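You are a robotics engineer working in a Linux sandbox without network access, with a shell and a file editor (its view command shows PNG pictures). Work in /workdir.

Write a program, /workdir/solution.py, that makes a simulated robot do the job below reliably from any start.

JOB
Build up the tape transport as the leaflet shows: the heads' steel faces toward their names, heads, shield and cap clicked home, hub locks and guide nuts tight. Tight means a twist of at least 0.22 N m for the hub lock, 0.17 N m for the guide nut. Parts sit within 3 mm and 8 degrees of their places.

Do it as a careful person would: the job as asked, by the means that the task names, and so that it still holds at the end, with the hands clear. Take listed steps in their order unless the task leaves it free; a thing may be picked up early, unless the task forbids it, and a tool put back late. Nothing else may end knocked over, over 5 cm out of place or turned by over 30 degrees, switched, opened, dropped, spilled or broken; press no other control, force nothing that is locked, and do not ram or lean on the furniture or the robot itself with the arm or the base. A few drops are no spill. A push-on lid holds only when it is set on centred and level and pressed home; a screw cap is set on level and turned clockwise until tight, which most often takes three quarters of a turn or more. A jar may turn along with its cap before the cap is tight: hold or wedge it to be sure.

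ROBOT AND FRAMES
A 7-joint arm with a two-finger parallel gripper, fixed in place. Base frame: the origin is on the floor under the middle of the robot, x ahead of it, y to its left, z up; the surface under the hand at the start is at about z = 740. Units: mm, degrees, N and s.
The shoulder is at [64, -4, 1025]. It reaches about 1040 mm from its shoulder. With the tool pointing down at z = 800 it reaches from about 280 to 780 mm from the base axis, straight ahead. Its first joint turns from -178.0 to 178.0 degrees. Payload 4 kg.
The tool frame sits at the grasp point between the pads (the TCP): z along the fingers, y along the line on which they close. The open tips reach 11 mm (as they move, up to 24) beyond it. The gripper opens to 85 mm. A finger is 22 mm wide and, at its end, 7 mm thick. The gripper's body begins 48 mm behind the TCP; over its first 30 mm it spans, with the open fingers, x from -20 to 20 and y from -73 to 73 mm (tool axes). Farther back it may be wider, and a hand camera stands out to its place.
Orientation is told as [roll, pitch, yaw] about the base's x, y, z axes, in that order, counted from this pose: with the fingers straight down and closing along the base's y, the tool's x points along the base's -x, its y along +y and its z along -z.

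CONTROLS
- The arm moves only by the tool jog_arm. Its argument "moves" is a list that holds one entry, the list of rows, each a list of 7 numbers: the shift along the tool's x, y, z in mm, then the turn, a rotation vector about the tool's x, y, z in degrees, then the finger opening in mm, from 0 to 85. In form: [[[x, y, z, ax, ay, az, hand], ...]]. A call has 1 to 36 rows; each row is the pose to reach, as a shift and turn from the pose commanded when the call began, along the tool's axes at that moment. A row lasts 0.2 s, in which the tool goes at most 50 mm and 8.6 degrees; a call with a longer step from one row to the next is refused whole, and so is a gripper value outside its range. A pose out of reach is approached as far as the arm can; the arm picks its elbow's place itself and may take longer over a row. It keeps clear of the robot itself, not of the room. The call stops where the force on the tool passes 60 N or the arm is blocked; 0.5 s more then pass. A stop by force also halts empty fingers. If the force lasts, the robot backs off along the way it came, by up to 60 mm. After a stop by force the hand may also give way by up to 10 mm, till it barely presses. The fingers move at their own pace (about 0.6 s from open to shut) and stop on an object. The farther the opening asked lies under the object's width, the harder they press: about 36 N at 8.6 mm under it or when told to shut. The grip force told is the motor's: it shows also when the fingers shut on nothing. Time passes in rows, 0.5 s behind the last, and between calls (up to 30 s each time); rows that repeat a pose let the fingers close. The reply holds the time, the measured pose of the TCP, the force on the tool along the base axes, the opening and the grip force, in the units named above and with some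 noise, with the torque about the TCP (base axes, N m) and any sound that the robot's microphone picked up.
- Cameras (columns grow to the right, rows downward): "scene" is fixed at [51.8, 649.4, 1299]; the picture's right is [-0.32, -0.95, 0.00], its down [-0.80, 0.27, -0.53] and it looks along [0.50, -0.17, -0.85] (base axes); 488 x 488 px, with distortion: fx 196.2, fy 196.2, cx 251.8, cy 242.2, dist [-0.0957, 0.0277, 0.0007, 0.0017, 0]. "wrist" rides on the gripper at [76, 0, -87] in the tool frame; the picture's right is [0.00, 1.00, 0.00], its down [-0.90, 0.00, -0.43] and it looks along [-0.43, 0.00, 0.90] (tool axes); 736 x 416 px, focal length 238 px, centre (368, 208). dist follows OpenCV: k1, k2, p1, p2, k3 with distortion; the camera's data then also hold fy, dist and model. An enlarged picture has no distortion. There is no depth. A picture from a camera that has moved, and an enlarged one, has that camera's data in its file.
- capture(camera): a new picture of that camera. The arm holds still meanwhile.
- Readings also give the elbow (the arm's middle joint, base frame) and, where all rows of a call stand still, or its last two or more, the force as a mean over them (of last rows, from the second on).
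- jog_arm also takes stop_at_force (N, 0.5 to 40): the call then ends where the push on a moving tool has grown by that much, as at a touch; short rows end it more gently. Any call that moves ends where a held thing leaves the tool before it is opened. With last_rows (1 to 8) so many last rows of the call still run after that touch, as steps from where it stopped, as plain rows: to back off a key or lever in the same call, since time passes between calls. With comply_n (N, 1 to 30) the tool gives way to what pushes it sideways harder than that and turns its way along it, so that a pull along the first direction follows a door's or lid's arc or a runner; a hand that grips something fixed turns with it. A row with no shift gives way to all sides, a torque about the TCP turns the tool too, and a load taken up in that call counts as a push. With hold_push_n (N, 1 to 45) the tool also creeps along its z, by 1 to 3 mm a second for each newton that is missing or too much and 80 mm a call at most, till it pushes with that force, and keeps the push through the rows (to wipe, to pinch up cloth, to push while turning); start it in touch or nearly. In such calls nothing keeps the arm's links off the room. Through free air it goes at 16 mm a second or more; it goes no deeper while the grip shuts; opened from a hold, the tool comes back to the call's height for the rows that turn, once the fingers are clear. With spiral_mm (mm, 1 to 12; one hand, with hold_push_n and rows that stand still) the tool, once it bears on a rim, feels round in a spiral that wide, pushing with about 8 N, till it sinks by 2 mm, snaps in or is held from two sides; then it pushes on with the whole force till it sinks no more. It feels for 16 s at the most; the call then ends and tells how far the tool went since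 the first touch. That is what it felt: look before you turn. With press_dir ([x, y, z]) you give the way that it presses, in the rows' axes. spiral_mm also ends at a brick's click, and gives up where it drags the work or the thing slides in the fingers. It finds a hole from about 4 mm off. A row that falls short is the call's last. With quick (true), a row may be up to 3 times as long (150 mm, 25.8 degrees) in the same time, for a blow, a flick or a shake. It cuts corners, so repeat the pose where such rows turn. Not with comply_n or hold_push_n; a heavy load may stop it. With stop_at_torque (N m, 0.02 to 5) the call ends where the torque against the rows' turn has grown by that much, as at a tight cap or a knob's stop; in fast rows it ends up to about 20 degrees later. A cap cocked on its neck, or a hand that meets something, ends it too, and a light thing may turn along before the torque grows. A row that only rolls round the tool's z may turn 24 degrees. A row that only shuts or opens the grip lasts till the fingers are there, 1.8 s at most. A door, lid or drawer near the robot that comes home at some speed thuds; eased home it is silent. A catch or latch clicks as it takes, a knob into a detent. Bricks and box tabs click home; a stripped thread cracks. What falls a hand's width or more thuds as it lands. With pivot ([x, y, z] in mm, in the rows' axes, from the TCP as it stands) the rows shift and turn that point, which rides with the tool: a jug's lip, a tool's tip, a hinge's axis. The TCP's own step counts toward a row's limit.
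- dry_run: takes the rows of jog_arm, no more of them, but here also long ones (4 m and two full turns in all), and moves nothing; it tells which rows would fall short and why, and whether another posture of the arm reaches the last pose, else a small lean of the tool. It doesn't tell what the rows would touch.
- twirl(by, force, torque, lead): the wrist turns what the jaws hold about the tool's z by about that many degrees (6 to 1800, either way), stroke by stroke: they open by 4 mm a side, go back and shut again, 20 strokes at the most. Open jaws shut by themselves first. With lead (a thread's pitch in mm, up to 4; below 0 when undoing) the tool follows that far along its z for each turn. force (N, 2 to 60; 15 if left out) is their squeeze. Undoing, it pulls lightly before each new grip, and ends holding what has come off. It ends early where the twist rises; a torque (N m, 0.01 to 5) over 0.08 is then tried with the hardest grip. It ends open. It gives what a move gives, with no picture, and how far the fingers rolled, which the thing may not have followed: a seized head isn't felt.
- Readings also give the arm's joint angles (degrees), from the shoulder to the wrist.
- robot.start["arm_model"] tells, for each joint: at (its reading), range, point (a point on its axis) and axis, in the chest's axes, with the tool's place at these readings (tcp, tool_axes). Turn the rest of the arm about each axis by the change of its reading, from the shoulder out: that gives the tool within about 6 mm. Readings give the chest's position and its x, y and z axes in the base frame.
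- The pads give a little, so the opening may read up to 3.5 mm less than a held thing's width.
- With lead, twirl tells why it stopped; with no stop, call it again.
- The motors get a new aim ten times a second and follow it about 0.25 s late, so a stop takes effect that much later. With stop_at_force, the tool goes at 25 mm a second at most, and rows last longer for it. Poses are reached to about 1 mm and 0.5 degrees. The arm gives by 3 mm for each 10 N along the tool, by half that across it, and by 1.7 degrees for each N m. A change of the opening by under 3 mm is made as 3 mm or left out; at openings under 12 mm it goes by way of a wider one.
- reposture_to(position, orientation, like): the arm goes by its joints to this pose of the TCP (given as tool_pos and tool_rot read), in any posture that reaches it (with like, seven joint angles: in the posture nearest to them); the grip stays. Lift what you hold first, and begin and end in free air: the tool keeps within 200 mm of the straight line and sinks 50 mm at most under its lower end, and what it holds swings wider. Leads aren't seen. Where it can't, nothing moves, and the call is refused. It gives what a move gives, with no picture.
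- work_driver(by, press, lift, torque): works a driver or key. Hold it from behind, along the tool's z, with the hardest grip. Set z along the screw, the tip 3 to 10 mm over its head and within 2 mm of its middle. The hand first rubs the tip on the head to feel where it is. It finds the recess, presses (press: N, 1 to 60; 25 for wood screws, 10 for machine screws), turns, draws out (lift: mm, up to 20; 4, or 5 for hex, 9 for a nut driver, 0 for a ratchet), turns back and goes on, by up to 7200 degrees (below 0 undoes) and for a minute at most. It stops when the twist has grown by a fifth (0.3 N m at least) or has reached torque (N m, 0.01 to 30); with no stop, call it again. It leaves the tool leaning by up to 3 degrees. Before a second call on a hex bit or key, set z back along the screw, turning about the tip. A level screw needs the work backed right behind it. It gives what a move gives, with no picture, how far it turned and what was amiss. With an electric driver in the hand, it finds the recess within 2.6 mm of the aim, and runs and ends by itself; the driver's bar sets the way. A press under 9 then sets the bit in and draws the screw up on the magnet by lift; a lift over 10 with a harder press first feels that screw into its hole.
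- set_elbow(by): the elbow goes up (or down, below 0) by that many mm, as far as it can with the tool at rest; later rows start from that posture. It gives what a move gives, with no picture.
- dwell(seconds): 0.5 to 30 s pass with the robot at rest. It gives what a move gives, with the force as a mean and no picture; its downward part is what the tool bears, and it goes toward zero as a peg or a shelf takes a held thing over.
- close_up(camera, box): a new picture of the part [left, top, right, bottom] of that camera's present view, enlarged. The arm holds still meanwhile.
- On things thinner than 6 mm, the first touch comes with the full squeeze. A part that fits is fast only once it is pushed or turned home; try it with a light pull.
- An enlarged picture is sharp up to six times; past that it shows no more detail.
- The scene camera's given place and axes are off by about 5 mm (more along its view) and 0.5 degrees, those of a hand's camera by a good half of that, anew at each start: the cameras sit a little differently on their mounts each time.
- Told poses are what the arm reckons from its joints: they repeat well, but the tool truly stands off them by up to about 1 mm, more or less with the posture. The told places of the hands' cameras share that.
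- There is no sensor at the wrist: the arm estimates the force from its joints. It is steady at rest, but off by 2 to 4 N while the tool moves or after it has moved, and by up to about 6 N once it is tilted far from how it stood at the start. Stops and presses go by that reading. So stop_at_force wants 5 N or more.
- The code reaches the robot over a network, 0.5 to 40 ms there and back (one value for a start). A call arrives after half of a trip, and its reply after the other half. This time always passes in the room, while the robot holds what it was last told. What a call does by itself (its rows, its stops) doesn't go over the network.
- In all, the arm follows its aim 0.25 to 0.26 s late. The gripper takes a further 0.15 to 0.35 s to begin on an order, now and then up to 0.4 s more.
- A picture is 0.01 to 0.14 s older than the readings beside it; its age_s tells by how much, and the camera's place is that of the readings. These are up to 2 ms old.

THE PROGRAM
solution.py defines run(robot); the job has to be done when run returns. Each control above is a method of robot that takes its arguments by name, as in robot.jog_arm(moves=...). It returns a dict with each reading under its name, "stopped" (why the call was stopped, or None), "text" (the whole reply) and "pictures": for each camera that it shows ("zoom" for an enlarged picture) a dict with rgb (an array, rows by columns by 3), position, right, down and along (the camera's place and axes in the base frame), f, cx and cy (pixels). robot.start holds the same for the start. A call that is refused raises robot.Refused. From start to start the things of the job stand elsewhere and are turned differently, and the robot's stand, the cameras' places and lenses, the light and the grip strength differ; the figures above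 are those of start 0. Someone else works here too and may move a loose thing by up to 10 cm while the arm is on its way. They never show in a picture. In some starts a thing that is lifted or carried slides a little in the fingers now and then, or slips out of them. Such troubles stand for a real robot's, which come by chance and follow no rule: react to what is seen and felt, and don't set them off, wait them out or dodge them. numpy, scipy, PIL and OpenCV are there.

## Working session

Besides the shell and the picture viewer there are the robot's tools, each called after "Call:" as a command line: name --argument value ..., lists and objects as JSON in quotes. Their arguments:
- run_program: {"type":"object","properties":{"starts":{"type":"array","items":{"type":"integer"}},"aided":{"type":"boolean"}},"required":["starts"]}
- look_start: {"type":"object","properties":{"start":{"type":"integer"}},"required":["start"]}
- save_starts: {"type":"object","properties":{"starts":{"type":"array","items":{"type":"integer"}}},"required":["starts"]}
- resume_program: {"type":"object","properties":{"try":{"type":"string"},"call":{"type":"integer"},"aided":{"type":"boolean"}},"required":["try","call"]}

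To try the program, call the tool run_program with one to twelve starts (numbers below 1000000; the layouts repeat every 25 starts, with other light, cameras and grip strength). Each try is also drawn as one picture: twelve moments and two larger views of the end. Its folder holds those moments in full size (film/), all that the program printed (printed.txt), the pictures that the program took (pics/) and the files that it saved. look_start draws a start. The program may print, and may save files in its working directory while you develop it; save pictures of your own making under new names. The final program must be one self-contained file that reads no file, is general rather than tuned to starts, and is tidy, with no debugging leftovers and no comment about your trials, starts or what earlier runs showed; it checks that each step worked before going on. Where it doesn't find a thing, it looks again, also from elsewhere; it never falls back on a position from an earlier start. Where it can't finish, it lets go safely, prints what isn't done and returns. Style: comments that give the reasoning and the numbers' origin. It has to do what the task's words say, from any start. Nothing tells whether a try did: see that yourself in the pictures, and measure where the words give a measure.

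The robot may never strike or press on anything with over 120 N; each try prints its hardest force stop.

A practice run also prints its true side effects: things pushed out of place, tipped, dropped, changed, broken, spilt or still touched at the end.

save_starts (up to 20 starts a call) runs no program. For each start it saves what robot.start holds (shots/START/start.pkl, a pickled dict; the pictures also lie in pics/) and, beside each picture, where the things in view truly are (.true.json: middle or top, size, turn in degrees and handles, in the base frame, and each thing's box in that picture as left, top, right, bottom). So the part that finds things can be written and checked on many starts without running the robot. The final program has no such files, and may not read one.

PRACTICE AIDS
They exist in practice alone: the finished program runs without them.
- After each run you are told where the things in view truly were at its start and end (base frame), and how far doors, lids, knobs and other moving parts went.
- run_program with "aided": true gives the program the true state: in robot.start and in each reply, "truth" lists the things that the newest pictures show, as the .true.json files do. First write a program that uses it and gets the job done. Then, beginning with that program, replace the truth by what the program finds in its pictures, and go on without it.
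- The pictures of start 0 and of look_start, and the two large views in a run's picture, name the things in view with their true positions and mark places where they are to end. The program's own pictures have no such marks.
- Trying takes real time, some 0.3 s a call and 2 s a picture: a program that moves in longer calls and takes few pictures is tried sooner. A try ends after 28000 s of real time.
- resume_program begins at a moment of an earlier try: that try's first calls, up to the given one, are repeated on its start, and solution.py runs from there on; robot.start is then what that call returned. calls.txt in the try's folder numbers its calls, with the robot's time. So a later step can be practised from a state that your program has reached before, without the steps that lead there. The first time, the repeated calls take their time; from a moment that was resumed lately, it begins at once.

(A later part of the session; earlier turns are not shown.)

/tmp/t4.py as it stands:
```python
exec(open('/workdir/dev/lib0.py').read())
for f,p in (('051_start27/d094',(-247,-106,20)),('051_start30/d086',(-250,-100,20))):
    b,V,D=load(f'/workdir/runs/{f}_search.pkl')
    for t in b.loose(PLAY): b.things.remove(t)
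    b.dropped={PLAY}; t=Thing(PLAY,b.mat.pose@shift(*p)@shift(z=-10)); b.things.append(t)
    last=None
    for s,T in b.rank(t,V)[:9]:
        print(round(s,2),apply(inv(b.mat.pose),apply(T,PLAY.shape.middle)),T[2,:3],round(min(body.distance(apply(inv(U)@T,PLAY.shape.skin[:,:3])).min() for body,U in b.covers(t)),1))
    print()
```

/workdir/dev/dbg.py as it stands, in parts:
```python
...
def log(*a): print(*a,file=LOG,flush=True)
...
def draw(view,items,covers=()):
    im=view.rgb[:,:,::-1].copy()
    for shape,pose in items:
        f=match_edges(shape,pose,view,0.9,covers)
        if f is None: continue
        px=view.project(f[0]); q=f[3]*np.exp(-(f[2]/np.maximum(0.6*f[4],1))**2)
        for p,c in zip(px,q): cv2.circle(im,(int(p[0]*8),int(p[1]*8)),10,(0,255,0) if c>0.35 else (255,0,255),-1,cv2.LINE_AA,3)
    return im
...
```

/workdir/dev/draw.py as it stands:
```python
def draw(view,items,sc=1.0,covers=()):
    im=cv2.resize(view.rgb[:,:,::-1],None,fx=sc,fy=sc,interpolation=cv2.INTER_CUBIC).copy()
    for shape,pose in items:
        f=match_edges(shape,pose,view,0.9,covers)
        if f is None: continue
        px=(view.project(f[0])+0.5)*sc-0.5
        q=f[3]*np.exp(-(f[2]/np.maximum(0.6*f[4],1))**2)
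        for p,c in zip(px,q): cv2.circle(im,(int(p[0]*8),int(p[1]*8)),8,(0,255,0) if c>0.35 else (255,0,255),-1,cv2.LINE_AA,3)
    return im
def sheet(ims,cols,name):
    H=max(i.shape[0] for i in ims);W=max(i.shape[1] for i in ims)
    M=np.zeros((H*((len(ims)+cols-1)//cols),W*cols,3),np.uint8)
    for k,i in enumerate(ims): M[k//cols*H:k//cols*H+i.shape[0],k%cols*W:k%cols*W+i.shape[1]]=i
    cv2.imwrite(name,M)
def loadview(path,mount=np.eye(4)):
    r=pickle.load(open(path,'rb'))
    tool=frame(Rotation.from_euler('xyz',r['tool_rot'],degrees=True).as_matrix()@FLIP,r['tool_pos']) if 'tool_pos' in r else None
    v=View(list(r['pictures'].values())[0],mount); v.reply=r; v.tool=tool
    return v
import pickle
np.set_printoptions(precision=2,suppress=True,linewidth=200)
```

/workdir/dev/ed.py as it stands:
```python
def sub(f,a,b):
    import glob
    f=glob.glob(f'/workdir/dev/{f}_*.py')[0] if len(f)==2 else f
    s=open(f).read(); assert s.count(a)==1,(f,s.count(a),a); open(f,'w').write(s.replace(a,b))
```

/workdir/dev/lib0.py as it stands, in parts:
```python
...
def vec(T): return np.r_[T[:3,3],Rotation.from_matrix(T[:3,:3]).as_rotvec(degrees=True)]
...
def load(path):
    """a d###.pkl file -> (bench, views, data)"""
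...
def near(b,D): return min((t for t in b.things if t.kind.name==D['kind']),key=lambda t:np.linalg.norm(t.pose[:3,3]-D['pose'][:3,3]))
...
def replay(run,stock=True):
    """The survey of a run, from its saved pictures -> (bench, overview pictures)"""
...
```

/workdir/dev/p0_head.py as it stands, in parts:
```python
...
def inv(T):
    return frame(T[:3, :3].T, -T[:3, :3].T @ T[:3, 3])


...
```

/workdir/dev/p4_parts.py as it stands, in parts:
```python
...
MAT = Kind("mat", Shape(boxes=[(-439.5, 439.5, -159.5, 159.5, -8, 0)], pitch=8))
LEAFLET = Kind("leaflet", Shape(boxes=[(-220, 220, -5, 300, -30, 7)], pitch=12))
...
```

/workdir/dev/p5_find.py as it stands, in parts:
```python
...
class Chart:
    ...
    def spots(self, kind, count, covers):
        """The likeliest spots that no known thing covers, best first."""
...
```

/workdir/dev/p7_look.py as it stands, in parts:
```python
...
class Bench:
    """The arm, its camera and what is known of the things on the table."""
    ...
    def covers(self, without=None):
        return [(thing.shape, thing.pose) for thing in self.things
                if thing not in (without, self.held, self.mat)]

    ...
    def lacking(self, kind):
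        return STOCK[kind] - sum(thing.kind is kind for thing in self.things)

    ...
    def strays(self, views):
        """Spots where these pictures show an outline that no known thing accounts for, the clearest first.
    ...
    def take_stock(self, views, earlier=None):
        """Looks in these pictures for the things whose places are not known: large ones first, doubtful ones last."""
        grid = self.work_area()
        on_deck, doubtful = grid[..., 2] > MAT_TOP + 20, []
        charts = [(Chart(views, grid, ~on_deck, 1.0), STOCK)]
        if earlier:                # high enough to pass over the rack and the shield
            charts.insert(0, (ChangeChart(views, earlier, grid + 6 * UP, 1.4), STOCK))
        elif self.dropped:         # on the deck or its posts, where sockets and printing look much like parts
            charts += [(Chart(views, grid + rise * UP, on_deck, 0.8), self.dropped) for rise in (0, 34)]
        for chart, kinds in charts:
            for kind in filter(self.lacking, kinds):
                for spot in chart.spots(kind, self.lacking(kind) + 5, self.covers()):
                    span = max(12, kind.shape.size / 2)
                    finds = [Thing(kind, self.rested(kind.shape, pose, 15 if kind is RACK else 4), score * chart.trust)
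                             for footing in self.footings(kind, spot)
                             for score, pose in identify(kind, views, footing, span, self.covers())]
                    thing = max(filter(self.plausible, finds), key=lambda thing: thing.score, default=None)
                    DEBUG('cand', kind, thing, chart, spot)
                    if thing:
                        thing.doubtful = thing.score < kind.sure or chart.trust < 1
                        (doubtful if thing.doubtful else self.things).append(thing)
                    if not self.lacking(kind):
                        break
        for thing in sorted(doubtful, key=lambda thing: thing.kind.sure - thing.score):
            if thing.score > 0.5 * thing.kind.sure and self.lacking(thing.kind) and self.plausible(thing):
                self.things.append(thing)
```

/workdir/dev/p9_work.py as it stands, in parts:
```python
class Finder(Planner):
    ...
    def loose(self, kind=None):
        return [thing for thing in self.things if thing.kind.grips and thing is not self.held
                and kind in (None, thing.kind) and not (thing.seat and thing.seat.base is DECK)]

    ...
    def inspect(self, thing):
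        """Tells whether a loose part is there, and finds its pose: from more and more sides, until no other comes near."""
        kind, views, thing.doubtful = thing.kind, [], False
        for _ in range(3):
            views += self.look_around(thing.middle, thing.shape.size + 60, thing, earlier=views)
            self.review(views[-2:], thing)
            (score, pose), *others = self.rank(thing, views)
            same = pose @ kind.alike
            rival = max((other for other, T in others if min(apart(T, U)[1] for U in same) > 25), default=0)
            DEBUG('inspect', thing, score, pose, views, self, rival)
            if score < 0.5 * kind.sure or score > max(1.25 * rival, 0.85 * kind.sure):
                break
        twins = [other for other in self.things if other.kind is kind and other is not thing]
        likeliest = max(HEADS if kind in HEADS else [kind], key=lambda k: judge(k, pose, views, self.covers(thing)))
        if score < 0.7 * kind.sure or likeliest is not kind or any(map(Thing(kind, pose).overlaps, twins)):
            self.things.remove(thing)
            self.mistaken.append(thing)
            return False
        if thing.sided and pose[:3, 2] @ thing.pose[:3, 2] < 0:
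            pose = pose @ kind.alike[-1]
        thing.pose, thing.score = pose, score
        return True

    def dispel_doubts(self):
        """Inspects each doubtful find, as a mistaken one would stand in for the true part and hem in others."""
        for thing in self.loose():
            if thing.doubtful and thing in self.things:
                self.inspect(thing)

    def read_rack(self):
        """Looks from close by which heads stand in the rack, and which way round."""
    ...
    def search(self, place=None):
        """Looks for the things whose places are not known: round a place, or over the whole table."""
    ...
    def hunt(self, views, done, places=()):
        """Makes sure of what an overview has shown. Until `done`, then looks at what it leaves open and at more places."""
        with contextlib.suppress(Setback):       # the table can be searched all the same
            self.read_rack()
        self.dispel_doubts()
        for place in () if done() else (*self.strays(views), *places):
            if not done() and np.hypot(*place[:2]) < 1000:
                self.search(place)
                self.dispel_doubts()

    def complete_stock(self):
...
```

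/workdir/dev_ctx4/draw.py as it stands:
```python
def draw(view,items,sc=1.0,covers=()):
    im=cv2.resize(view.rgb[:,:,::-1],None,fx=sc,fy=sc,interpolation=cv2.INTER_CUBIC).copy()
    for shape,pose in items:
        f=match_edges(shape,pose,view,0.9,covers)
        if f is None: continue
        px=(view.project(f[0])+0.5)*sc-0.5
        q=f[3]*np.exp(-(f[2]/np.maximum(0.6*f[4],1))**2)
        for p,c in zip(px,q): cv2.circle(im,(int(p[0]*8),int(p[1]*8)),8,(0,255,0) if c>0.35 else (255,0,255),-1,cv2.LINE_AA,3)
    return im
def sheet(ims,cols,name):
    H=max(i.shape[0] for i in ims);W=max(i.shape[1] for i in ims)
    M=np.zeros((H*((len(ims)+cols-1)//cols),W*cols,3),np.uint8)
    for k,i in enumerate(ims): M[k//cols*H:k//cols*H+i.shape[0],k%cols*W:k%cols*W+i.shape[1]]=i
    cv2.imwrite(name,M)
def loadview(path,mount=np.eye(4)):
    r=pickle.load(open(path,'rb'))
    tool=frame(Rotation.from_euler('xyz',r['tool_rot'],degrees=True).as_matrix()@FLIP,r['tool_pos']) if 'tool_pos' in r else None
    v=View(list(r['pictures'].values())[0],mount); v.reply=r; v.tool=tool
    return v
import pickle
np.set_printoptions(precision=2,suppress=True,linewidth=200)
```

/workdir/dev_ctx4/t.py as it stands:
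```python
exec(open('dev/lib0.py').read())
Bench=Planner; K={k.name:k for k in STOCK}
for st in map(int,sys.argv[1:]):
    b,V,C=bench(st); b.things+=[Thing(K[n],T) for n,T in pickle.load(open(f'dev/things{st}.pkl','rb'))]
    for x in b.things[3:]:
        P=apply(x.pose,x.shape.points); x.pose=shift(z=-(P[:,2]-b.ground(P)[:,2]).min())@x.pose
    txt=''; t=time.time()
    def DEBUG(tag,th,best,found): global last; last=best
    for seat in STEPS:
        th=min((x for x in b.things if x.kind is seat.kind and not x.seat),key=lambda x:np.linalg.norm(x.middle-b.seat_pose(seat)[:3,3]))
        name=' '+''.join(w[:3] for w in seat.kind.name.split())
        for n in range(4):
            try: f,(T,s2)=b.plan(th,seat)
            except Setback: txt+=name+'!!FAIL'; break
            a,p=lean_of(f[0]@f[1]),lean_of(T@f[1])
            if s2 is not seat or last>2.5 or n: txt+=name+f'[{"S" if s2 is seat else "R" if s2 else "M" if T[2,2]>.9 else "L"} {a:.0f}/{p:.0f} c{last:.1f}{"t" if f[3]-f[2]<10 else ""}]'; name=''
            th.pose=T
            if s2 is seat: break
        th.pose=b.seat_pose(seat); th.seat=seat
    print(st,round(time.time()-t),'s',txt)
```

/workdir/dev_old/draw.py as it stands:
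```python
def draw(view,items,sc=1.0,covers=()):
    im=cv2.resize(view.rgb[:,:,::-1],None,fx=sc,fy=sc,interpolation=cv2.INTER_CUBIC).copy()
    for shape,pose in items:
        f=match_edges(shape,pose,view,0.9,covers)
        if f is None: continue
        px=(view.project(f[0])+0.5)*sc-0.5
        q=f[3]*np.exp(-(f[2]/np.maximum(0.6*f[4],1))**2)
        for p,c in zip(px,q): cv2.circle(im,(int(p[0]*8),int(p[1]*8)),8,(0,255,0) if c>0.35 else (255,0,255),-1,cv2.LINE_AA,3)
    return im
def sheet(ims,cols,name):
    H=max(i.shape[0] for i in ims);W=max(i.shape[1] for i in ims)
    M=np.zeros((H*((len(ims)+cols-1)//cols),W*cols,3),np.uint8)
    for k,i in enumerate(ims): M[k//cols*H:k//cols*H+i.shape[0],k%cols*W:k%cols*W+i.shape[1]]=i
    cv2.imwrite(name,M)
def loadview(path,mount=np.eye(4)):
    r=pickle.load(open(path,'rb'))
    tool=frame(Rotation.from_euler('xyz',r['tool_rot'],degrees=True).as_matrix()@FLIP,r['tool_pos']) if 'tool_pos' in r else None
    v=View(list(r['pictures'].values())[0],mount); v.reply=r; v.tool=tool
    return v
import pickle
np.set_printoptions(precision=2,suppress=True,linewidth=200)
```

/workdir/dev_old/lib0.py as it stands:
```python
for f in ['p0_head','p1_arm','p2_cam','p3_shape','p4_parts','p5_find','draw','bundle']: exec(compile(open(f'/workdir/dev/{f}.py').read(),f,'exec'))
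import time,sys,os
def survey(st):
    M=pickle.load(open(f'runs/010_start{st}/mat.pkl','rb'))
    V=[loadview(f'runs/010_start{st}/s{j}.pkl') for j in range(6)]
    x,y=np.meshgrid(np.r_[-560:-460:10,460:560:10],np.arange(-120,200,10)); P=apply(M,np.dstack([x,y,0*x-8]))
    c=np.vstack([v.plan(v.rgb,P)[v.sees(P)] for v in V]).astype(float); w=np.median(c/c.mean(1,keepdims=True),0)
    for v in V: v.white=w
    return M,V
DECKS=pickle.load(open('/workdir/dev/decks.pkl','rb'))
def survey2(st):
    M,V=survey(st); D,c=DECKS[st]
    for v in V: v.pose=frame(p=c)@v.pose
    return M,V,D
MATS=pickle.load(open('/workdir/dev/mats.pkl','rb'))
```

```bash
cd /workdir; cat dev/lib0.py; cat dev/dbg.py | head -150; ls runs/062_start22 | grep -v '^d0'; grep -v '^ *joints' runs/062_start22/log.txt | head -120
```

```text
import glob,time,sys,os,pickle,json
for f in sorted(glob.glob('/workdir/dev/p[0-9]_*.py'))+['/workdir/dev/draw.py']: exec(compile(open(f).read(),f,'exec'))
np.set_printoptions(precision=2,suppress=True,linewidth=200)
def vec(T): return np.r_[T[:3,3],Rotation.from_matrix(T[:3,:3]).as_rotvec(degrees=True)]
def DEBUG(*a): pass
def unpack(d,mount,white,w=85):
    v=View(d,mount,white); v.covers=[(hand_shape(d.get('w',w)),d['hand'])]; return v
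def bench(st):
    S=pickle.load(open(glob.glob(f'/workdir/runs/02[01]_start{st}/survey.pkl')[0],'rb'))
    class R: start=pickle.load(open(f'/workdir/shots/{st}/start.pkl','rb'))
    b=Bench(R); b.mount,b.white=S['mount'],S['white']
    b.deck,b.mat,b.leaflet=Thing(DECK,S['deck']),Thing(MAT,S['mat']),Thing(LEAFLET,S['leaflet']); b.things=[b.mat,b.deck,b.leaflet]
    return b,[unpack(d,b.mount,b.white) for d in S['views']],[unpack(d,b.mount,b.white) for d in S['close']]
def truth(st): return json.load(open(f'/workdir/shots/{st}/pics/000_scene.true.json'))['things']
def crop(V,t,half=45,n=130,cov=()):
    v=max(V,key=lambda v:v.sees(level_grid(t.middle,15,1),cov).sum()+0.1*unit(v.pose[:3,3]-t.middle)[2])
    c=v.project(t.middle); r=max(half,t.shape.size*1.1)*0.6*v.f/np.linalg.norm(v.pose[:3,3]-t.middle); k=n/2/r
    im=draw(v,[(t.shape,t.pose)],k); im=cv2.getRectSubPix(im,(n,n),tuple(map(float,(c+.5)*k)))
    cv2.putText(im,f'{t.kind.name[:8]} {t.score:.2f}',(2,12),0,0.42,(0,255,255),1); return im
KINDS={k.name:k for k in (*STOCK,DECK,MAT,LEAFLET)}
def load(path):
    """a d###.pkl file -> (bench, views, data)"""
    D=pickle.load(open(path,'rb')); S=D['state']; folder=os.path.dirname(path)
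    class R: start=pickle.load(open(folder+'/start.pkl','rb'))
    b=Fitter(R); b.mount,b.white=S['mount'],S['white']
    for name,pose,score,seat in S['things']:
        t=Thing(KINDS[name],pose,score); t.seat=None if seat is None else STEPS[seat]; b.things.append(t)
    b.mat,b.deck,b.leaflet=b.things[:3]
    if S['held'] is not None: b.held,b.hold=b.things[S['held']],S['hold']
    V=[]
    for d in D['views']:
        v=View(dict(d,rgb=cv2.imdecode(d['rgb'],1)),b.mount,b.white); v.covers=[(hand_shape(round(d['w'])),d['hand'])]; V.append(v)
    b.arm.pose=b.arm.aim=D['views'][-1]['hand']; b.arm.width=D['views'][-1]['w']
    return b,V,D
def near(b,D): return min((t for t in b.things if t.kind.name==D['kind']),key=lambda t:np.linalg.norm(t.pose[:3,3]-D['pose'][:3,3]))
def zoom(v,p,half,n=400,items=(),cov=()):
    c=v.project(p); r=half*v.f/np.linalg.norm(v.pose[:3,3]-p); k=n/2/r
    return cv2.getRectSubPix(draw(v,items,k,cov),(n,n),tuple(map(float,(c+.5)*k)))
def shot_of(run,name):
    d=json.load(open(f'/workdir/runs/{run}/pics/{name}.json')); d['rgb']=cv2.imread(f'/workdir/runs/{run}/pics/{name}.png')[:,:,::-1].copy(); return d
def shots_of(run):
    return [os.path.basename(f)[:-4] for f in sorted(glob.glob(f'/workdir/runs/{run}/pics/*.png'),key=lambda f:int(os.path.basename(f).split('_')[0]))]
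def view_of(b,run,name,w=85):
    v=View(shot_of(run,name),b.mount,b.white); v.covers=[(hand_shape(w),v.told@inv(b.camera))]; return v
def replay(run,stock=True):
    """The survey of a run, from its saved pictures -> (bench, overview pictures)"""
    st=int(run.split('start')[1]); folder=f'/workdir/shots/{st}' if os.path.exists(f'/workdir/shots/{st}') else f'/workdir/shots/{st%25}'
    names=shots_of(run)[2:]; last=[i for i,n in enumerate(names[:60]) if n.endswith('scene')][-1]; names=names[last:]
    class R:
        start=pickle.load(open(folder+'/start.pkl','rb'))
        @staticmethod
        def capture(camera): return dict(pictures=dict(scene=shot_of(run,names.pop(0))))
    b=Fitter(R); b.travel=lambda *a,**k:None; b.picture=lambda *a,**k:view_of(b,run,names.pop(0))
    cache=f'/workdir/runs/{run}/survey_cache.pkl'
    if os.path.exists(cache):
        S=pickle.load(open(cache,'rb')); b.mount,b.white=S['mount'],S['white']
        b.deck,b.mat,b.leaflet=Thing(DECK,S['deck']),Thing(MAT,S['mat']),Thing(LEAFLET,S['leaflet']); b.things=[b.mat,b.deck,b.leaflet]
        V=[view_of(b,run,n) for n in names[1:8] if n.endswith('zoom')]; b.first_views=V
    else:
        b.take_stock=lambda *a:None; b.survey(); del b.take_stock; V=b.first_views
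        pickle.dump(dict(mount=b.mount,white=b.white,deck=b.deck.pose,mat=b.mat.pose,leaflet=b.leaflet.pose),open(cache,'wb'))
    if stock: b.take_stock(V)
    return b,V


import pickle, time as _time, os
np.set_printoptions(precision=2,suppress=True,linewidth=200)
LOG=open('log.txt','a'); NCALL=[0]; NIM=[0]
def log(*a): print(*a,file=LOG,flush=True)
def vec(T): return np.r_[T[:3,3],Rotation.from_matrix(T[:3,:3]).as_rotvec(degrees=True)]
def pack(v): return dict(rgb=cv2.imencode('.png',v.rgb)[1],f=v.f,fy=v.fy,cx=v.centre[0],cy=v.centre[1],position=v.told[:3,3],right=v.told[:3,0],down=v.told[:3,1],along=v.told[:3,2],hand=v.covers[0][1],w=v.covers[0][0].boxes[1,2]*2)
def draw(view,items,covers=()):
    im=view.rgb[:,:,::-1].copy()
    for shape,pose in items:
        f=match_edges(shape,pose,view,0.9,covers)
        if f is None: continue
        px=view.project(f[0]); q=f[3]*np.exp(-(f[2]/np.maximum(0.6*f[4],1))**2)
        for p,c in zip(px,q): cv2.circle(im,(int(p[0]*8),int(p[1]*8)),10,(0,255,0) if c>0.35 else (255,0,255),-1,cv2.LINE_AA,3)
    return im
def shot(tag,views,items,covers=(),**data):
    NIM[0]+=1; name=f'd{NIM[0]:03d}_{tag}'
    cv2.imwrite(name+'.jpg',np.hstack([cv2.resize(draw(v,items,covers),(736,416)) for v in views]))
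    pickle.dump(dict(views=[pack(v) for v in views],**data),open(name+'.pkl','wb'))
    return name
def state(b):
    return dict(mount=b.mount,white=b.white,things=[(t.kind.name,t.pose,t.score,STEPS.index(t.seat) if t.seat in STEPS else None) for t in b.things],held=b.things.index(b.held) if b.held in b.things else None,hold=b.hold,thickness=getattr(b,'thickness',None),aim=b.arm.aim,opening=b.arm.opening)
def brief(b):
    r=b.arm.reply; return f"t={r['time']:.0f} call={NCALL[0]} F={np.array(r['force'])} w={r['grip_width']} {(r['stopped'] or '')[:75]}"
def extra(r):
    return ' | '.join(l for l in r['text'].split('\n') if not any(l.startswith(k) for k in ('time','tool_','force','torque','grip','joint','elbow','chest','mean','stopped')))[:400]
def DEBUG(tag,*a):
    if tag=='survey':
        b,views,wide=a; shot('survey',views,[(DECK.shape,b.deck.pose)],state=state(b))
    elif tag=='calibrate':
        b,views,close=a; sc=edge_support(DECK.shape,b.deck.pose,close); log('deck',vec(b.deck.pose),'mount',vec(b.mount),f'{sc:.2f}',brief(b))
        if sc<0.6: shot('calib',views+close,[(DECK.shape,b.deck.pose)],state=state(b))
    elif tag=='plan':
        th,best,found=a
        if found: (s,g,t,o),(p,seat)=found; log('  plan',f'c={best:.1f} lean {lean_of(s@g):.0f}/{lean_of(p@g):.0f} t={t} open={o}','to',seat.base.name if seat else 'mat','hold',vec(inv(g)))
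    elif tag=='inspect':
        th,score,pose,views,b,rival=a; log(th.kind.name,'inspect',len(views),f'{score:.2f} rival {rival:.2f} (was {th.score:.2f})',vec(pose)[:3],'moved',(apply(pose,th.shape.middle)-th.middle),'up',pose[2,:3],shot('inspect',views,[(th.shape,pose)],state=state(b),kind=th.kind.name,pose=pose),brief(b))
    elif tag=='last':
        th,score,start,pose,view,b=a; log('  last',f'{score:.2f}/{edge_support(th.shape,pose,[view],b.covers(th)):.2f}',(pose-start)[:3,3],shot('last',[view],[(th.shape,pose)],state=state(b),kind=th.kind.name,pose=pose,known=start))
    elif tag=='down':
        tool,b=a; log('  down',vec(inv(tool)@b.arm.pose),brief(b))
    elif tag=='grip':
        t,b=a; log('  grip',t,brief(b),b.arm.reply['gripper_force'])
    elif tag=='close':
        T,b=a; log('  close',(b.arm.pose-T)[:3,3],vec(inv(T)@b.arm.pose)[3:])
    elif tag=='hold':
        th,score,known,pose,view,b=a; t=b.arm.pose; log('  hold',f'{score:.2f}',(pose-known)[:3,3]@t[:3,:3],Rotation.from_matrix(pose[:3,:3]@known[:3,:3].T).as_rotvec(degrees=True)@t[:3,:3],shot('hold',[view],[(th.shape,pose)],state=state(b),kind=th.kind.name,pose=pose,known=known),brief(b))
    elif tag=='locate':
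        base,score,pose,views,covers,b=a; log('  locate',f'{score:.2f}',vec(inv(base.pose)@pose),shot('locate',views,[(base.shape,pose)],covers,state=state(b),pose=pose))
    elif tag=='put':
        left,tool,b=a; log('  put left',f'{left:.1f}',(b.arm.pose-tool)[:3,3],brief(b),extra(b.arm.reply))
    elif tag=='screw':
        seat,b=a; log('  '+tag,vec(inv(b.seat_pose(seat))@b.arm.pose)[:3],brief(b),extra(b.arm.reply))
    elif tag=='nudge':
        th,cost,start,stroke,b=a; log('  nudge',th.kind.name,f'c={cost:.1f}','tips',apply(start,reach_of(0)*UP)-th.middle,'stroke',stroke)
    elif tag=='push':
        arm,=a; log('  push',(arm.aim-arm.pose)[:3,3],arm.reply['force'],arm.clicked,arm.width)
    elif tag=='joints':
        arm,=a; q=arm.kin.joints(arm.pose[None])[0]
        if np.abs(q-arm.reply['joint angles']).max()>45 or arm.reply['joint angles'][5]<15 or apart(arm.pose,arm.aim)[0]>4: log('  JOINTS',q,arm.reply['joint angles'],apart(arm.pose,arm.aim))
    elif tag=='setback':
        e,b=a; log('SETBACK',e,brief(b),b.arm.pose[:3,3],extra(b.arm.reply))
    elif tag=='search':
        b,views=a; log('  search; lacking',{k.name:b.lacking(k) for k in STOCK if b.lacking(k)},shot('search',views,[(t.shape,t.pose) for t in b.loose()],state=state(b)))
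    elif tag=='verify':
        th,score,home,pose,views,b,all=a; log('  verify',f'{score:.2f}',vec(inv(home)@pose),np.array(all),shot('verify',views,[(th.shape,pose)],b.covers(th),state=state(b),kind=th.kind.name,pose=pose,known=home))
    elif tag=='done':
        b,=a; log('  DONE',brief(b),b.arm.reply['gripper_force'],_time.strftime('%H:%M:%S'),{k.name:b.lacking(k) for k in STOCK if b.lacking(k)}); pickle.dump(state(b),open(f'state{NCALL[0]}.pkl','wb'))
    elif tag=='slot':
        log('  slot',a[0]); 
        if max(s for _,s in a[0])>0.2: shot('slot',a[2],[],state=state(a[1]))
    elif tag=='aside':
        if np.abs(a[0][:2]).max()>0.1: log('  ASIDE',a[0])
    elif tag!='cand': log('  '+tag,*a)
class Counted:
    def __init__(self,robot): self.r=robot; self.start=robot.start; self.Refused=robot.Refused
    def __getattr__(self,name):
        def call(**k):
            NCALL[0]+=1; return getattr(self.r,name)(**k)
        return call
def restore(robot,folder,call):
    call=int(call)
    st=int(folder.split('start')[1]); S=pickle.load(open(f'/workdir/runs/{folder}/state{call}.pkl','rb'))
    R=Counted(robot); now=robot.start; R.start=pickle.load(open(f'/workdir/runs/{folder}/start.pkl','rb')); NCALL[0]=call
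    pickle.dump(R.start,open('start.pkl','wb'))
    b=Fitter(R); b.mount,b.white=S['mount'],S['white']; K={k.name:k for k in (*STOCK,DECK,MAT,LEAFLET)}
    for name,pose,score,seat in S['things']:
        t=Thing(K[name],pose,score); t.seat=None if seat is None else STEPS[seat]; b.things.append(t)
    b.mat,b.deck,b.leaflet=b.things[:3]; b.arm.note(now,S['aim']); b.arm.opening=S['opening']
    return b
def fresh(robot):
    pickle.dump(robot.start,open('start.pkl','wb')); return Fitter(Counted(robot))
calls.txt
film
film.png
log.txt
pics
printed.txt
solution.py
start.pkl
state281.pkl
state30.pkl
state359.pkl
state405.pkl
state434.pkl
state68.pkl
  JOINTS [  44.58   30.08    0.     80.19   -0.07   69.65 -140.85] [74.5, 36.9, 53.1, 81.5, -29.7, 76.2, -116.3] (np.float64(0.7909326142092103), 0.10000477165769756)
  JOINTS [ 52.17  31.04   0.    78.7    0.07  70.34 131.6 ] [25.5, 39.7, -49.4, 77.5, 30.0, 76.2, 108.5] (np.float64(0.5830850342213604), 0.1407322626296984)
deck [423.59 410.75 788.27  -0.07  -0.01 -44.92] mount [-2.88  0.8  -1.85  0.01 -0.22  0.11] 0.71 t=67 call=30 F=[ 0.6 -0.3 -0.5] w=85.1 
  DONE t=67 call=30 F=[ 0.6 -0.3 -0.5] w=85.1  0.1 22:10:50 {}
  locate 0.78 [-0.27  0.12 -0.07 -0.    0.   -0.06] d002_locate
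  slot [('erase head', np.float64(0.01)), ('erase head', np.float64(0.0)), ('record head', np.float64(0.01)), ('record head', np.float64(0.0)), ('play head', np.float64(0.01)), ('play head', np.float64(0.0))]
  slot [('erase head', np.float64(0.02)), ('erase head', np.float64(0.02)), ('record head', np.float64(0.02)), ('record head', np.float64(0.01)), ('play head', np.float64(0.02)), ('play head', np.float64(0.01))]
  slot [('erase head', np.float64(0.02)), ('erase head', np.float64(0.01)), ('record head', np.float64(0.01)), ('record head', np.float64(0.01)), ('play head', np.float64(0.01)), ('play head', np.float64(0.01))]
erase head inspect 2 0.13 rival 0.13 (was 0.27) [227.33 855.8  748.8 ] moved [-11.66 -15.97   1.05] up [0.34 0.38 0.86] d003_inspect t=112 call=38 F=[ 2.4 -1.8 -1.8] w=85.1 
  search; lacking {'erase head': 1} d004_search
  review guide flange 0.85 0.7 [ 0.28 -0.12 -0.43]
  search; lacking {'erase head': 1} d005_search
  search; lacking {'erase head': 1} d006_search
  search; lacking {'erase head': 1} d007_search
  review guide sleeve 0.82 0.91 [ 4.58 -2.92 -1.97]
  search; lacking {'erase head': 1} d008_search
  search; lacking {} d009_search
erase head inspect 2 0.12 rival 0.12 (was 0.34) [609.6  -19.59 748.21] moved [-16.62 -15.73  -6.25] up [-0.17 -0.22  0.96] d010_inspect t=234 call=68 F=[ 0.7  0.6 -1.7] w=85.1 
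  DONE t=234 call=68 F=[ 0.7  0.6 -1.7] w=85.1  0.0 22:12:41 {'erase head': 1}
  review reel table 0.8 0.79 [-0.07  0.36  0.29]
  review reel table 0.74 0.71 [ 0.38  0.33 -0.55]
  review hub lock 0.7 0.73 [ 0.19 -0.5  -1.99]
  review guide flange 0.81 0.74 [-0.19  0.07  0.49]
  review guide flange 0.8 0.72 [-0.18  0.12 -0.14]
  review guide flange 0.79 0.7 [-0.08  0.37 -0.31]
  review record head 0.58 0.59 [-0.04  0.21  0.17]
  search; lacking {} d011_search
  locate 0.77 [ 0.35 -0.08  0.01 -0.    0.   -0.03] d012_locate
  slot [('erase head', np.float64(0.01)), ('erase head', np.float64(0.0)), ('record head', np.float64(0.01)), ('record head', np.float64(0.0)), ('play head', np.float64(0.01)), ('play head', np.float64(0.0))]
  slot [('erase head', np.float64(0.02)), ('erase head', np.float64(0.02)), ('record head', np.float64(0.01)), ('record head', np.float64(0.01)), ('play head', np.float64(0.01)), ('play head', np.float64(0.01))]
  slot [('erase head', np.float64(0.04)), ('erase head', np.float64(0.03)), ('record head', np.float64(0.03)), ('record head', np.float64(0.02)), ('play head', np.float64(0.03)), ('play head', np.float64(0.02))]
erase head inspect 2 0.18 rival 0.17 (was 0.27) [199.92 387.37 747.  ] moved [15.95 10.48 -0.98] up [-0. -0.  1.] d013_inspect t=294 call=91 F=[ 2.4 -0.6 -0.6] w=85.1 
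  search; lacking {'erase head': 1} d014_search
  review guide flange 0.85 0.7 [ 0.08 -0.26 -1.02]
  search; lacking {'erase head': 1} d015_search
  search; lacking {'erase head': 1} d016_search
  search; lacking {'erase head': 1} d017_search
  search; lacking {'erase head': 1} d018_search
  review hub adaptor 0.74 0.58 [ 0.1  -0.12 -0.16]
  review guide nut 0.78 0.9 [-0.37 -0.22 -0.09]
  review guide flange 0.84 0.74 [ 0.04 -0.17 -0.25]
  review guide flange 0.84 0.72 [-0.2  -0.4  -0.19]
  search; lacking {} d019_search
erase head inspect 2 0.10 rival 0.10 (was 0.32) [119.81 466.22 744.17] moved [ 12.5  -17.07  -2.91] up [-0.29 -0.06  0.95] d020_inspect t=411 call=121 F=[ 1.1 -2.2 -1.5] w=85.1 
  review reel table 0.73 0.71 [ 0.11  0.12 -0.55]
  review guide flange 0.84 0.7 [ 0.1  -0.02 -0.63]
  search; lacking {'erase head': 1} d021_search
  search; lacking {'erase head': 1} d022_search
  search; lacking {'erase head': 1} d023_search
  review guide nut 0.82 0.9 [-0.07 -0.05 -0.12]
  review guide sleeve 0.72 0.91 [-0.36  0.33  0.17]
  review guide sleeve 0.25 0.65 [-0.73 -0.15  0.35]
  review play head 0.64 0.53 [0.31 0.37 0.8 ]
  search; lacking {'erase head': 1} d024_search
  review cap 0.75 0.64 [ 0.03  1.26 -2.47]
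  search; lacking {} d025_search
  review guide flange 0.76 0.89 [-0.74 -0.28 -2.64]
erase head inspect 2 0.10 rival 0.10 (was 0.28) [835.5  226.96 760.31] moved [17.33 15.22  6.5 ] up [-0.   -0.17  0.99] d026_inspect t=507 call=147 F=[ 2.9 -1.7 -2.7] w=85.1 
  review hub adaptor 0.74 0.58 [-0.24 -0.66  0.32]
  search; lacking {'erase head': 1} d027_search
  review hub lock 0.68 0.72 [ 0.55 -0.23 -0.57]
  review guide nut 0.73 0.82 [-0.86 -1.27 -2.46]
  review guide flange 0.74 0.89 [-0.01  0.37 -0.46]
  search; lacking {} d028_search
erase head inspect 2 0.19 rival 0.17 (was 0.26) [990.54 241.63 751.89] moved [-1.66 -2.38 -4.62] up [-0.07 -0.93 -0.36] d029_inspect t=556 call=159 F=[ 1.3 -0.9 -2.5] w=85.1 
  JOINTS [ 90.47  46.38   0.    68.31   2.51  35.39 -49.02] [90.6, 46.4, 0.4, 68.4, 2.0, 35.3, -48.6] (np.float64(4.091527276461855), 0.4053972644689713)
  JOINTS [97.51 47.46  0.   66.32  7.9  36.76 30.57] [89.3, 48.9, -17.3, 65.8, 28.5, 39.3, 17.8] (np.float64(4.973820726540719), 0.19049069336535673)
  search; lacking {'erase head': 1} d030_search
  review hub adaptor 0.6 0.7 [ 0.14  1.23 -1.04]
  search; lacking {} d031_search
  review hub lock 0.72 0.72 [ 0.04  0.02 -0.42]
  review guide flange 0.77 0.89 [ 0.31  0.01 -0.4 ]
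erase head inspect 2 0.12 rival 0.11 (was 0.25) [820.49 166.38 753.4 ] moved [8.84 7.05 4.83] up [-0.28 -0.28  0.92] d032_inspect t=603 call=172 F=[ 3.1 -0.6 -1.2] w=85.1 
SETBACK no erase head was found t=603 call=172 F=[ 3.1 -0.6 -1.2] w=85.1  [788.7 157.3 837.7] 
  review reel table 0.69 0.79 [0.12 0.08 0.37]
  review reel table 0.59 0.71 [-0.47 -0.57  0.37]
  review pinch roller 0.78 0.79 [-0.05 -0.24  1.77]
  review hub lock 0.67 0.73 [ 0.1  -0.01 -0.93]
  review guide flange 0.75 0.74 [-0.02  0.04  0.32]
  review guide flange 0.8 0.72 [ 0.25  0.27 -0.58]
  review guide flange 0.61 0.7 [-0.12  0.17  0.65]
  review record head 0.56 0.59 [ 0.07 -0.15 -0.28]
  search; lacking {} d033_search
  locate 0.79 [-0.16 -0.04 -0.06 -0.   -0.   -0.01] d034_locate
  slot [('erase head', np.float64(0.01)), ('erase head', np.float64(0.0)), ('record head', np.float64(0.01)), ('record head', np.float64(0.0)), ('play head', np.float64(0.01)), ('play head', np.float64(0.0))]
  slot [('erase head', np.float64(0.02)), ('erase head', np.float64(0.02)), ('record head', np.float64(0.02)), ('record head', np.float64(0.01)), ('play head', np.float64(0.02)), ('play head', np.float64(0.01))]
  slot [('erase head', np.float64(0.02)), ('erase head', np.float64(0.01)), ('record head', np.float64(0.01)), ('record head', np.float64(0.01)), ('play head', np.float64(0.01)), ('play head', np.float64(0.01))]
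erase head inspect 2 0.21 rival 0.17 (was 0.26) [249.56 858.15 742.15] moved [  4.21 -14.82  -5.43] up [0.37 0.26 0.89] d035_inspect t=662 call=194 F=[ 2.9 -0.8 -3.5] w=85.1 
  search; lacking {'erase head': 1} d036_search
  review guide flange 0.82 0.7 [ 0.15 -0.49 -0.55]
  search; lacking {'erase head': 1} d037_search
  search; lacking {'erase head': 1} d038_search
  search; lacking {'erase head': 1} d039_search
  search; lacking {} d040_search
erase head inspect 2 0.12 rival 0.11 (was 0.26) [612.42 -22.09 747.52] moved [-17.1  -15.27  -7.81] up [-0.   -0.22  0.98] d041_inspect t=762 call=220 F=[ 1.9 -1.7 -0.9] w=85.1 
  review guide sleeve 0.71 0.91 [0.5  0.55 1.28]
  search; lacking {'erase head': 1} d042_search
  review reel table 0.78 0.79 [-0.13 -0.21 -0.51]
  review guide nut 0.76 0.9 [-0.59 -0.59 -0.24]
  review guide flange 0.81 0.74 [-0.3  -0.34 -0.42]
  review guide flange 0.83 0.72 [-0.4  -0.5  -0.25]
  search; lacking {} d043_search
  review record head 0.68 0.59 [-0.   -0.42  0.33]
erase head inspect 2 0.13 rival 0.12 (was 0.34) [134.04 452.55 745.65] moved [-3.07  5.71 -1.52] up [-0.05  0.07  1.  ] d044_inspect t=806 call=234 F=[ 2.5  1.2 -1.4] w=85.1 
  review guide flange 0.86 0.7 [-0.21  0.32 -0.67]
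  search; lacking {'erase head': 1} d045_search
  search; lacking {'erase head': 1} d046_search
  search; lacking {'erase head': 1} d047_search
  review hub lock 0.77 0.73 [ 2.22 -0.05 -2.36]
  review guide nut 0.74 0.9 [0.01 0.68 0.03]
  review guide sleeve 0.66 0.91 [ 0.09 -0.32 -0.03]
  review guide sleeve 0.12 0.65 [-1.46 -0.31  1.46]
  review play head 0.63 0.53 [ 0.67  0.1  -0.1 ]
  search; lacking {} d048_search
guide sleeve inspect 2 0.14 rival 0.07 (was 0.33) [117.11 448.03 732.74] moved [-11.26  -2.31 -18.74] up [0.67 0.71 0.21] d049_inspect t=879 call=254 F=[ 1.8 -0.1 -1.9] w=85.1 
  review guide nut 0.67 0.9 [ 0.48 -0.1  -1.06]
erase head inspect 2 0.69 rival 0.52 (was 0.61) [141.41 632.37 757.92] moved [-0.37 -0.19  0.01] up [ 1. -0. -0.] d050_inspect t=888 call=258 F=[ 0.8 -0.3 -4. ] w=85.1 
  plan c=10.8 lean 45/45 t=24 open=39 to deck hold [ -7.78   1.    30.95   0.   135.     0.  ]
  last 0.83/0.88 [ 0.31  0.11 -0.01] d051_last
  down [0.14 0.06 0.54 0.22 0.04 0.25] t=903 call=262 F=[ 1.8 -3.7 -2.7] w=39.6 
```

```bash
cd /workdir; cp -r dev/p?_*.py dev/bak/; cat dev/ed.py; cat dev/t4.py; head -5 dev/surveys.txt; cat dev/t.py; cat dev/mkfinal.py; cat dev/mk.sh
```

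```text
def sub(f,a,b):
    import glob
    f=glob.glob(f'/workdir/dev/{f}_*.py')[0] if len(f)==2 else f
    s=open(f).read(); assert s.count(a)==1,(f,s.count(a),a); open(f,'w').write(s.replace(a,b))
import os
os.environ['OMP_NUM_THREADS']=os.environ['OPENBLAS_NUM_THREADS']='1'
exec(open('/workdir/dev/lib0.py').read())
cv2.setNumThreads(1)
runs={}
for f in sorted(glob.glob('runs/0[456]*_start*')):
    r=os.path.basename(f)
    if int(r[:3])>=42 and len(glob.glob(f+'/pics/*.png'))>20 and os.path.exists(f+'/pics/001_scene.png'): runs[int(r.split('start')[1])]=r
runs=[runs[k] for k in sorted(runs)]
open('dev/surveys.txt','w').write('\n'.join(runs))
for run in [r for r in runs if not os.path.exists(f'runs/{r}/stock_old.pkl')][int(sys.argv[1])::2]:
    t0=time.time(); b=V=None; __import__('gc').collect()
    if os.path.exists(f'runs/{run}/stock_old.pkl') or run in ('042_start7','053_start56','059_start104'): continue
    try:
        b,V=replay(run)
        pickle.dump([(t.kind.name,t.pose,t.score,t.doubtful) for t in b.things[3:]],open(f'runs/{run}/stock_old.pkl','wb'))
        print(run,round(time.time()-t0),[(t.kind.name,round(float(t.score),2)) for t in b.things if t.doubtful],{k.name:b.lacking(k) for k in STOCK if b.lacking(k)},flush=True)
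    except Exception as e: print(run,'ERR',repr(e),flush=True)
058_start0
058_start1
058_start2
058_start3
058_start5
exec(open('/workdir/dev/lib0.py').read())
im=np.full((620,1300,3),255,np.uint8); P=lambda p:(int(p[0]+650),int(350-p[1]))
cv2.rectangle(im,P((-440,-160)),P((440,160)),(0,160,0),1); cv2.line(im,P((-650,-200)),P((650,-200)),(0,0,0),1)
cv2.rectangle(im,P((-570,-202)),P((590,302)),(200,200,200),1)
done=set()
for run in open('dev/surveys.txt').read().split()[::-1]:
    lay=int(run.split('start')[1])%25; f=f'runs/{run}/stock_new.pkl'; f=f if os.path.exists(f) else f.replace('new','old')
    if lay in done or not os.path.exists(f): continue
    done.add(lay); C=pickle.load(open(f'runs/{run}/survey_cache.pkl','rb')); M=inv(C['mat'])
    cv2.polylines(im,[np.array([P(p) for p in apply(M@C['deck'],[(-180,-125,0),(180,-125,0),(180,125,0),(-180,125,0)])])],True,(170,170,170),1)
    cv2.line(im,*[P(p) for p in apply(M@C['leaflet'],[(-210,0,0),(210,0,0)])],(0,150,200),1)
    cv2.circle(im,P(M[:3,3]*(1,0,0)+(0,-240,0)),3,(0,0,0),-1)
    for n,T,s,d in pickle.load(open(f,'rb')):
        k=KINDS[n]; p=apply(M@T,k.shape.middle)
        col={'erase head':(0,0,0),'record head':(0,0,255),'play head':(0,180,0),'cap':(255,0,255),'shield':(255,0,0),'rack':(0,120,200)}.get(n,(150,150,150))
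        if k in (SHIELD,RACK): cv2.line(im,*[P(q) for q in apply(M@T,[(-80,0,0),(80,0,0)])],col,1)
        else: cv2.circle(im,P(p),7 if k.shape.size>35 else 4,col,-1 if col!=(150,150,150) else 1)
cv2.imwrite('view/a.png',im)
import glob,re
titles={1:'The arm',2:'Pictures',3:'Models, and fitting them to pictures',4:"The parts, the hand and the leaflet's steps",5:'Finding things in pictures',6:'What is known of the things on the table',7:'Moving about and surveying',8:'Planning',9:'The work'}
out=[]
for i,f in enumerate(sorted(glob.glob('/workdir/dev/p[0-9]_*.py'))):
    s=''.join(l for l in open(f) if not re.match(r' *DEBUG\(',l)).strip('\n')
    if i in titles: s=f'# ---- {titles[i]} '.ljust(120,'-')+'\n\n'+s
    out.append(s)
open('/workdir/solution.py','w').write('\n\n\n'.join(out)+'\n')
cd /workdir; cat dev/p[0-9]_*.py dev/dbg.py dev/$1.py > solution.py; python3 -m py_compile solution.py
```

```bash
cd /workdir; cat > dev/x.py <<'EOF'
exec(open('/workdir/dev/ed.py').read())
sub('p7','''                for spot in chart.spots(kind, self.lacking(kind) + 5, self.covers()):
''','''                wanted, known = self.lacking(kind), len(self.things)
                for spot in chart.spots(kind, wanted + 5, self.covers()):
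''')
sub('p7','''                    if not self.lacking(kind):
                        break
        for thing in sorted(doubtful''','''                # One part may pass for another, a grey head for a sleeve, but less well than the true one does.
                self.things[known:] = sorted(self.things[known:], key=lambda thing: -thing.score)[:wanted]
        for thing in sorted(doubtful''')
sub('p9','''        """Tells whether a loose part is there, and finds its pose: from more and more sides, until no other comes near."""''',
'''        """Tells whether a loose part is there, and finds its pose: from more sides while another comes near."""''')
sub('p9','''        """Makes sure of what an overview has shown. Until `done`, then looks at what it leaves open and at more places."""
        with contextlib.suppress(Setback):       # the table can be searched all the same
            self.read_rack()
        self.dispel_doubts()
        for place in () if done() else (*self.strays(views), *places):
            if not done() and np.hypot(*place[:2]) < 1000:
                self.search(place)
                self.dispel_doubts()
''','''        """Makes sure of what an overview has shown; then, until `done`, looks where it leaves room for a part."""
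        def leads():
            yield from self.strays(views)
            for thing in sorted(self.loose(), key=lambda thing: thing.score / thing.kind.sure)[:6]:
                if not done() and thing in self.things and not thing.seat and not self.inspect(thing):
                    yield thing.middle           # the missing part may have been taken for this one
                    yield from self.strays(views)
            yield from places

        with contextlib.suppress(Setback):       # the table can be searched all the same
            self.read_rack()
        self.dispel_doubts()
        for place in () if done() else leads():
            if np.hypot(*place[:2]) < 1000:
                self.search(place)
                self.dispel_doubts()
            if done():
                break
''')
EOF
python3 dev/x.py
cat > dev/x.py <<'EOF'
exec(open('/workdir/dev/lib0.py').read())
for run in open('dev/surveys.txt').read().split():
    f=f'runs/{run}/survey_cache.pkl'
    if not os.path.exists(f): continue
    C=pickle.load(open(f,'rb')); T=inv(C['mat'])@C['leaflet']; D=inv(C['mat'])@C['deck']
    print(run,int(run.split('start')[1])%25,T[:3,3].round(0),round(math.degrees(math.atan2(T[1,0],T[0,0]))),D[:2,3].round())
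EOF
python3 dev/x.py | sort -k2 -n
```

```text
051_start25 0 [-65. 221.  -8.] -11 [1. 5.]
054_start50 0 [-73. 217.  -8.] -11 [1. 5.]
056_start75 0 [-75. 220.  -8.] -11 [0. 5.]
058_start0 0 [-76. 222.  -8.] -11 [0. 5.]
060_start100 0 [-70. 221.  -8.] -10 [0. 5.]
051_start26 1 [-41. 262.  -8.] -17 [-1.  5.]
053_start51 1 [-43. 258.  -8.] -17 [-1.  5.]
056_start76 1 [-38. 256.  -8.] -17 [-1.  5.]
058_start1 1 [-38. 258.  -8.] -17 [0. 5.]
060_start101 1 [-43. 265.  -8.] -17 [-1.  5.]
051_start27 2 [ -3. 277.  -8.] -7 [ 7. 15.]
055_start52 2 [ -4. 282.  -8.] -7 [ 6. 15.]
056_start77 2 [ -5. 284.  -8.] -7 [ 6. 15.]
058_start2 2 [ -2. 285.  -8.] -7 [ 6. 15.]
060_start102 2 [ -5. 283.  -8.] -7 [ 6. 15.]
051_start28 3 [ 15. 201.  -8.] -4 [-1.  5.]
053_start53 3 [  7. 203.  -8.] -4 [-1.  5.]
056_start78 3 [  4. 207.  -8.] -4 [-0.  5.]
058_start3 3 [ 14. 204.  -8.] -4 [-1.  5.]
060_start103 3 [  9. 206.  -8.] -4 [-0.  5.]
045_start29 4 [ 22. 252.  -8.] -4 [0. 5.]
053_start54 4 [ 19. 252.  -8.] -4 [-1.  5.]
054_start79 4 [ 24. 257.  -8.] -4 [0. 5.]
051_start30 5 [ 84. 268.  -8.] -3 [-33.  28.]
055_start55 5 [ 81. 270.  -8.] -3 [-33.  28.]
056_start80 5 [ 81. 269.  -8.] -3 [-33.  28.]
058_start5 5 [ 85. 269.  -8.] -3 [-33.  28.]
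060_start105 5 [ 83. 273.  -8.] -3 [-33.  28.]
042_start6 6 [ 57. 279.  -8.] 0 [1. 5.]
045_start31 6 [ 63. 278.  -8.] 0 [1. 5.]
054_start81 6 [ 58. 282.  -8.] 0 [1. 5.]
059_start106 6 [ 59. 282.  -8.] 0 [1. 5.]
045_start32 7 [-23. 275.  -8.] 1 [-0.  5.]
053_start57 7 [-23. 279.  -8.] 1 [0. 5.]
054_start82 7 [-22. 272.  -8.] 1 [0. 5.]
059_start107 7 [-21. 274.  -8.] 1 [-0.  5.]
043_start8 8 [ 10. 286.  -8.] 5 [-0.  5.]
051_start33 8 [ 10. 283.  -8.] 4 [-1.  5.]
055_start58 8 [ 19. 284.  -8.] 5 [-1.  5.]
056_start83 8 [ 14. 288.  -8.] 4 [-0.  5.]
060_start108 8 [ 17. 279.  -8.] 5 [-0.  5.]
043_start9 9 [-76. 287.  -8.] -11 [45.  8.]
045_start34 9 [-81. 291.  -8.] -11 [44.  9.]
053_start59 9 [-85. 295.  -8.] -11 [45.  9.]
059_start109 9 [-80. 292.  -8.] -11 [44.  9.]
043_start10 10 [-24. 218.  -8.] 2 [-0.  5.]
050_start35 10 [-25. 219.  -8.] 2 [-0.  5.]
053_start60 10 [-29. 218.  -8.] 2 [-0.  5.]
059_start110 10 [-25. 215.  -8.] 2 [0. 5.]
043_start11 11 [ 32. 283.  -8.] 6 [41.  3.]
045_start36 11 [ 39. 288.  -8.] 6 [41.  3.]
053_start61 11 [ 35. 285.  -8.] 6 [42.  3.]
059_start111 11 [ 34. 286.  -8.] 6 [41.  3.]
043_start12 12 [-52. 261.  -8.] 2 [57. 43.]
045_start37 12 [-41. 261.  -8.] 1 [57. 43.]
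053_start62 12 [-49. 261.  -8.] 1 [57. 43.]
054_start87 12 [-44. 260.  -8.] 1 [57. 43.]
059_start112 12 [-400.  166.   -8.] 0 [57. 43.]
043_start13 13 [-61. 293.  -8.] -6 [-1. 43.]
045_start38 13 [-64. 296.  -8.] -7 [-1. 42.]
053_start63 13 [-60. 293.  -8.] -7 [-0. 42.]
059_start113 13 [-55. 288.  -8.] -7 [-1. 42.]
045_start14 14 [ 95. 268.  -8.] 13 [  2. -52.]
051_start39 14 [ 96. 272.  -8.] 14 [  0. -53.]
054_start64 14 [ 90. 267.  -8.] 14 [  1. -52.]
059_start114 14 [ 89. 269.  -8.] 14 [  1. -52.]
044_start15 15 [ 91. 276.  -8.] 6 [-1.  5.]
051_start40 15 [ 92. 279.  -8.] 6 [-1.  5.]
056_start65 15 [ 90. 282.  -8.] 7 [-1.  5.]
044_start16 16 [ 30. 289.  -8.] 10 [1. 5.]
051_start41 16 [ 29. 286.  -8.] 11 [-0.  5.]
055_start91 16 [ 25. 286.  -8.] 10 [1. 5.]
044_start17 17 [ 84. 291.  -8.] 16 [-1.  5.]
051_start42 17 [ 82. 290.  -8.] 16 [-1.  5.]
056_start67 17 [ 85. 293.  -8.] 16 [-1.  5.]
045_start18 18 [ 30. 296.  -8.] 15 [23. -2.]
051_start43 18 [ 29. 298.  -8.] 15 [22. -2.]
053_start68 18 [ 23. 290.  -8.] 15 [22. -2.]
044_start19 19 [ 16. 282.  -8.] -19 [1. 5.]
051_start44 19 [ 18. 281.  -8.] -18 [-0.  5.]
056_start69 19 [ 19. 284.  -8.] -19 [0. 5.]
052_start45 20 [-43. 257.  -8.] 4 [-10.  17.]
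056_start70 20 [-43. 256.  -8.] 4 [-10.  17.]
059_start120 20 [-43. 263.  -8.] 4 [-10.  17.]
060_start21 21 [ 15. 284.  -8.] 5 [-1.  5.]
060_start22 22 [-61. 183.  -8.] -1 [0. 5.]
060_start23 23 [-65. 206.  -8.] -5 [0. 5.]
060_start24 24 [-42. 251.  -8.] 14 [-0.  5.]
```

```bash
cd /workdir; python3 - <<'EOF'
import json
for st in (22,23,12,3,0):
    T=json.load(open(f'shots/{st}/pics/000_scene.true.json'))['things']
    for t in T:
        if any(k in json.dumps(t)[:60] for k in ('leaflet','mat','sheet')): print(st,t)
print([t.get('name') for t in T])
EOF
cat > dev/x.py <<'EOF'
exec(open('/workdir/dev/lib0.py').read())
import shutil
for run in ('059_start112','060_start22','062_start22'):
    f=f'runs/{run}/survey_cache.pkl'
    if os.path.exists(f): os.remove(f)
    old=Bench.fit_mat; log=[]
    def fm(self,g,v): old(self,g,v); log.append(self.mat.pose)
    Bench.fit_mat=fm
    b,V=replay(run,False); Bench.fit_mat=old
    print(run,[vec(inv(log[-1])@m) for m in log],vec(inv(b.mat.pose)@b.leaflet.pose))
    v=V[2]; cv2.imwrite(f'view/{run}.png',draw(v,[(MAT.shape,b.mat.pose),(LEAFLET.shape,b.leaflet.pose)],1))
EOF
python3 dev/x.py
```

```text
['transport deck', 'reel table', 'hub adaptor', 'guide flange', 'guide flange', 'guide sleeve', 'reel table', 'hub adaptor', 'guide flange', 'guide flange', 'guide sleeve', 'pinch roller', 'hub lock', 'guide nut', 'hub lock', 'guide nut']
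059_start112 [array([  0.09, -36.19,  -0.01,  -0.  ,  -0.  ,  -0.  ]), array([0., 0., 0., 0., 0., 0.])] [-399.91  165.81   -8.01   62.     -0.     -0.  ]
060_start22 [array([ 4.61,  0.42, -0.01, -0.  ,  0.  ,  0.06]), array([0., 0., 0., 0., 0., 0.])] [-61.28 183.49  -8.01  62.    -0.51  -0.85]
062_start22 [array([ 4.79,  0.53, -0.01, -0.  , -0.  ,  0.12]), array([0., 0., 0., 0., 0., 0.])] [-61.3  183.52  -8.01  62.    -0.48  -0.79]
```

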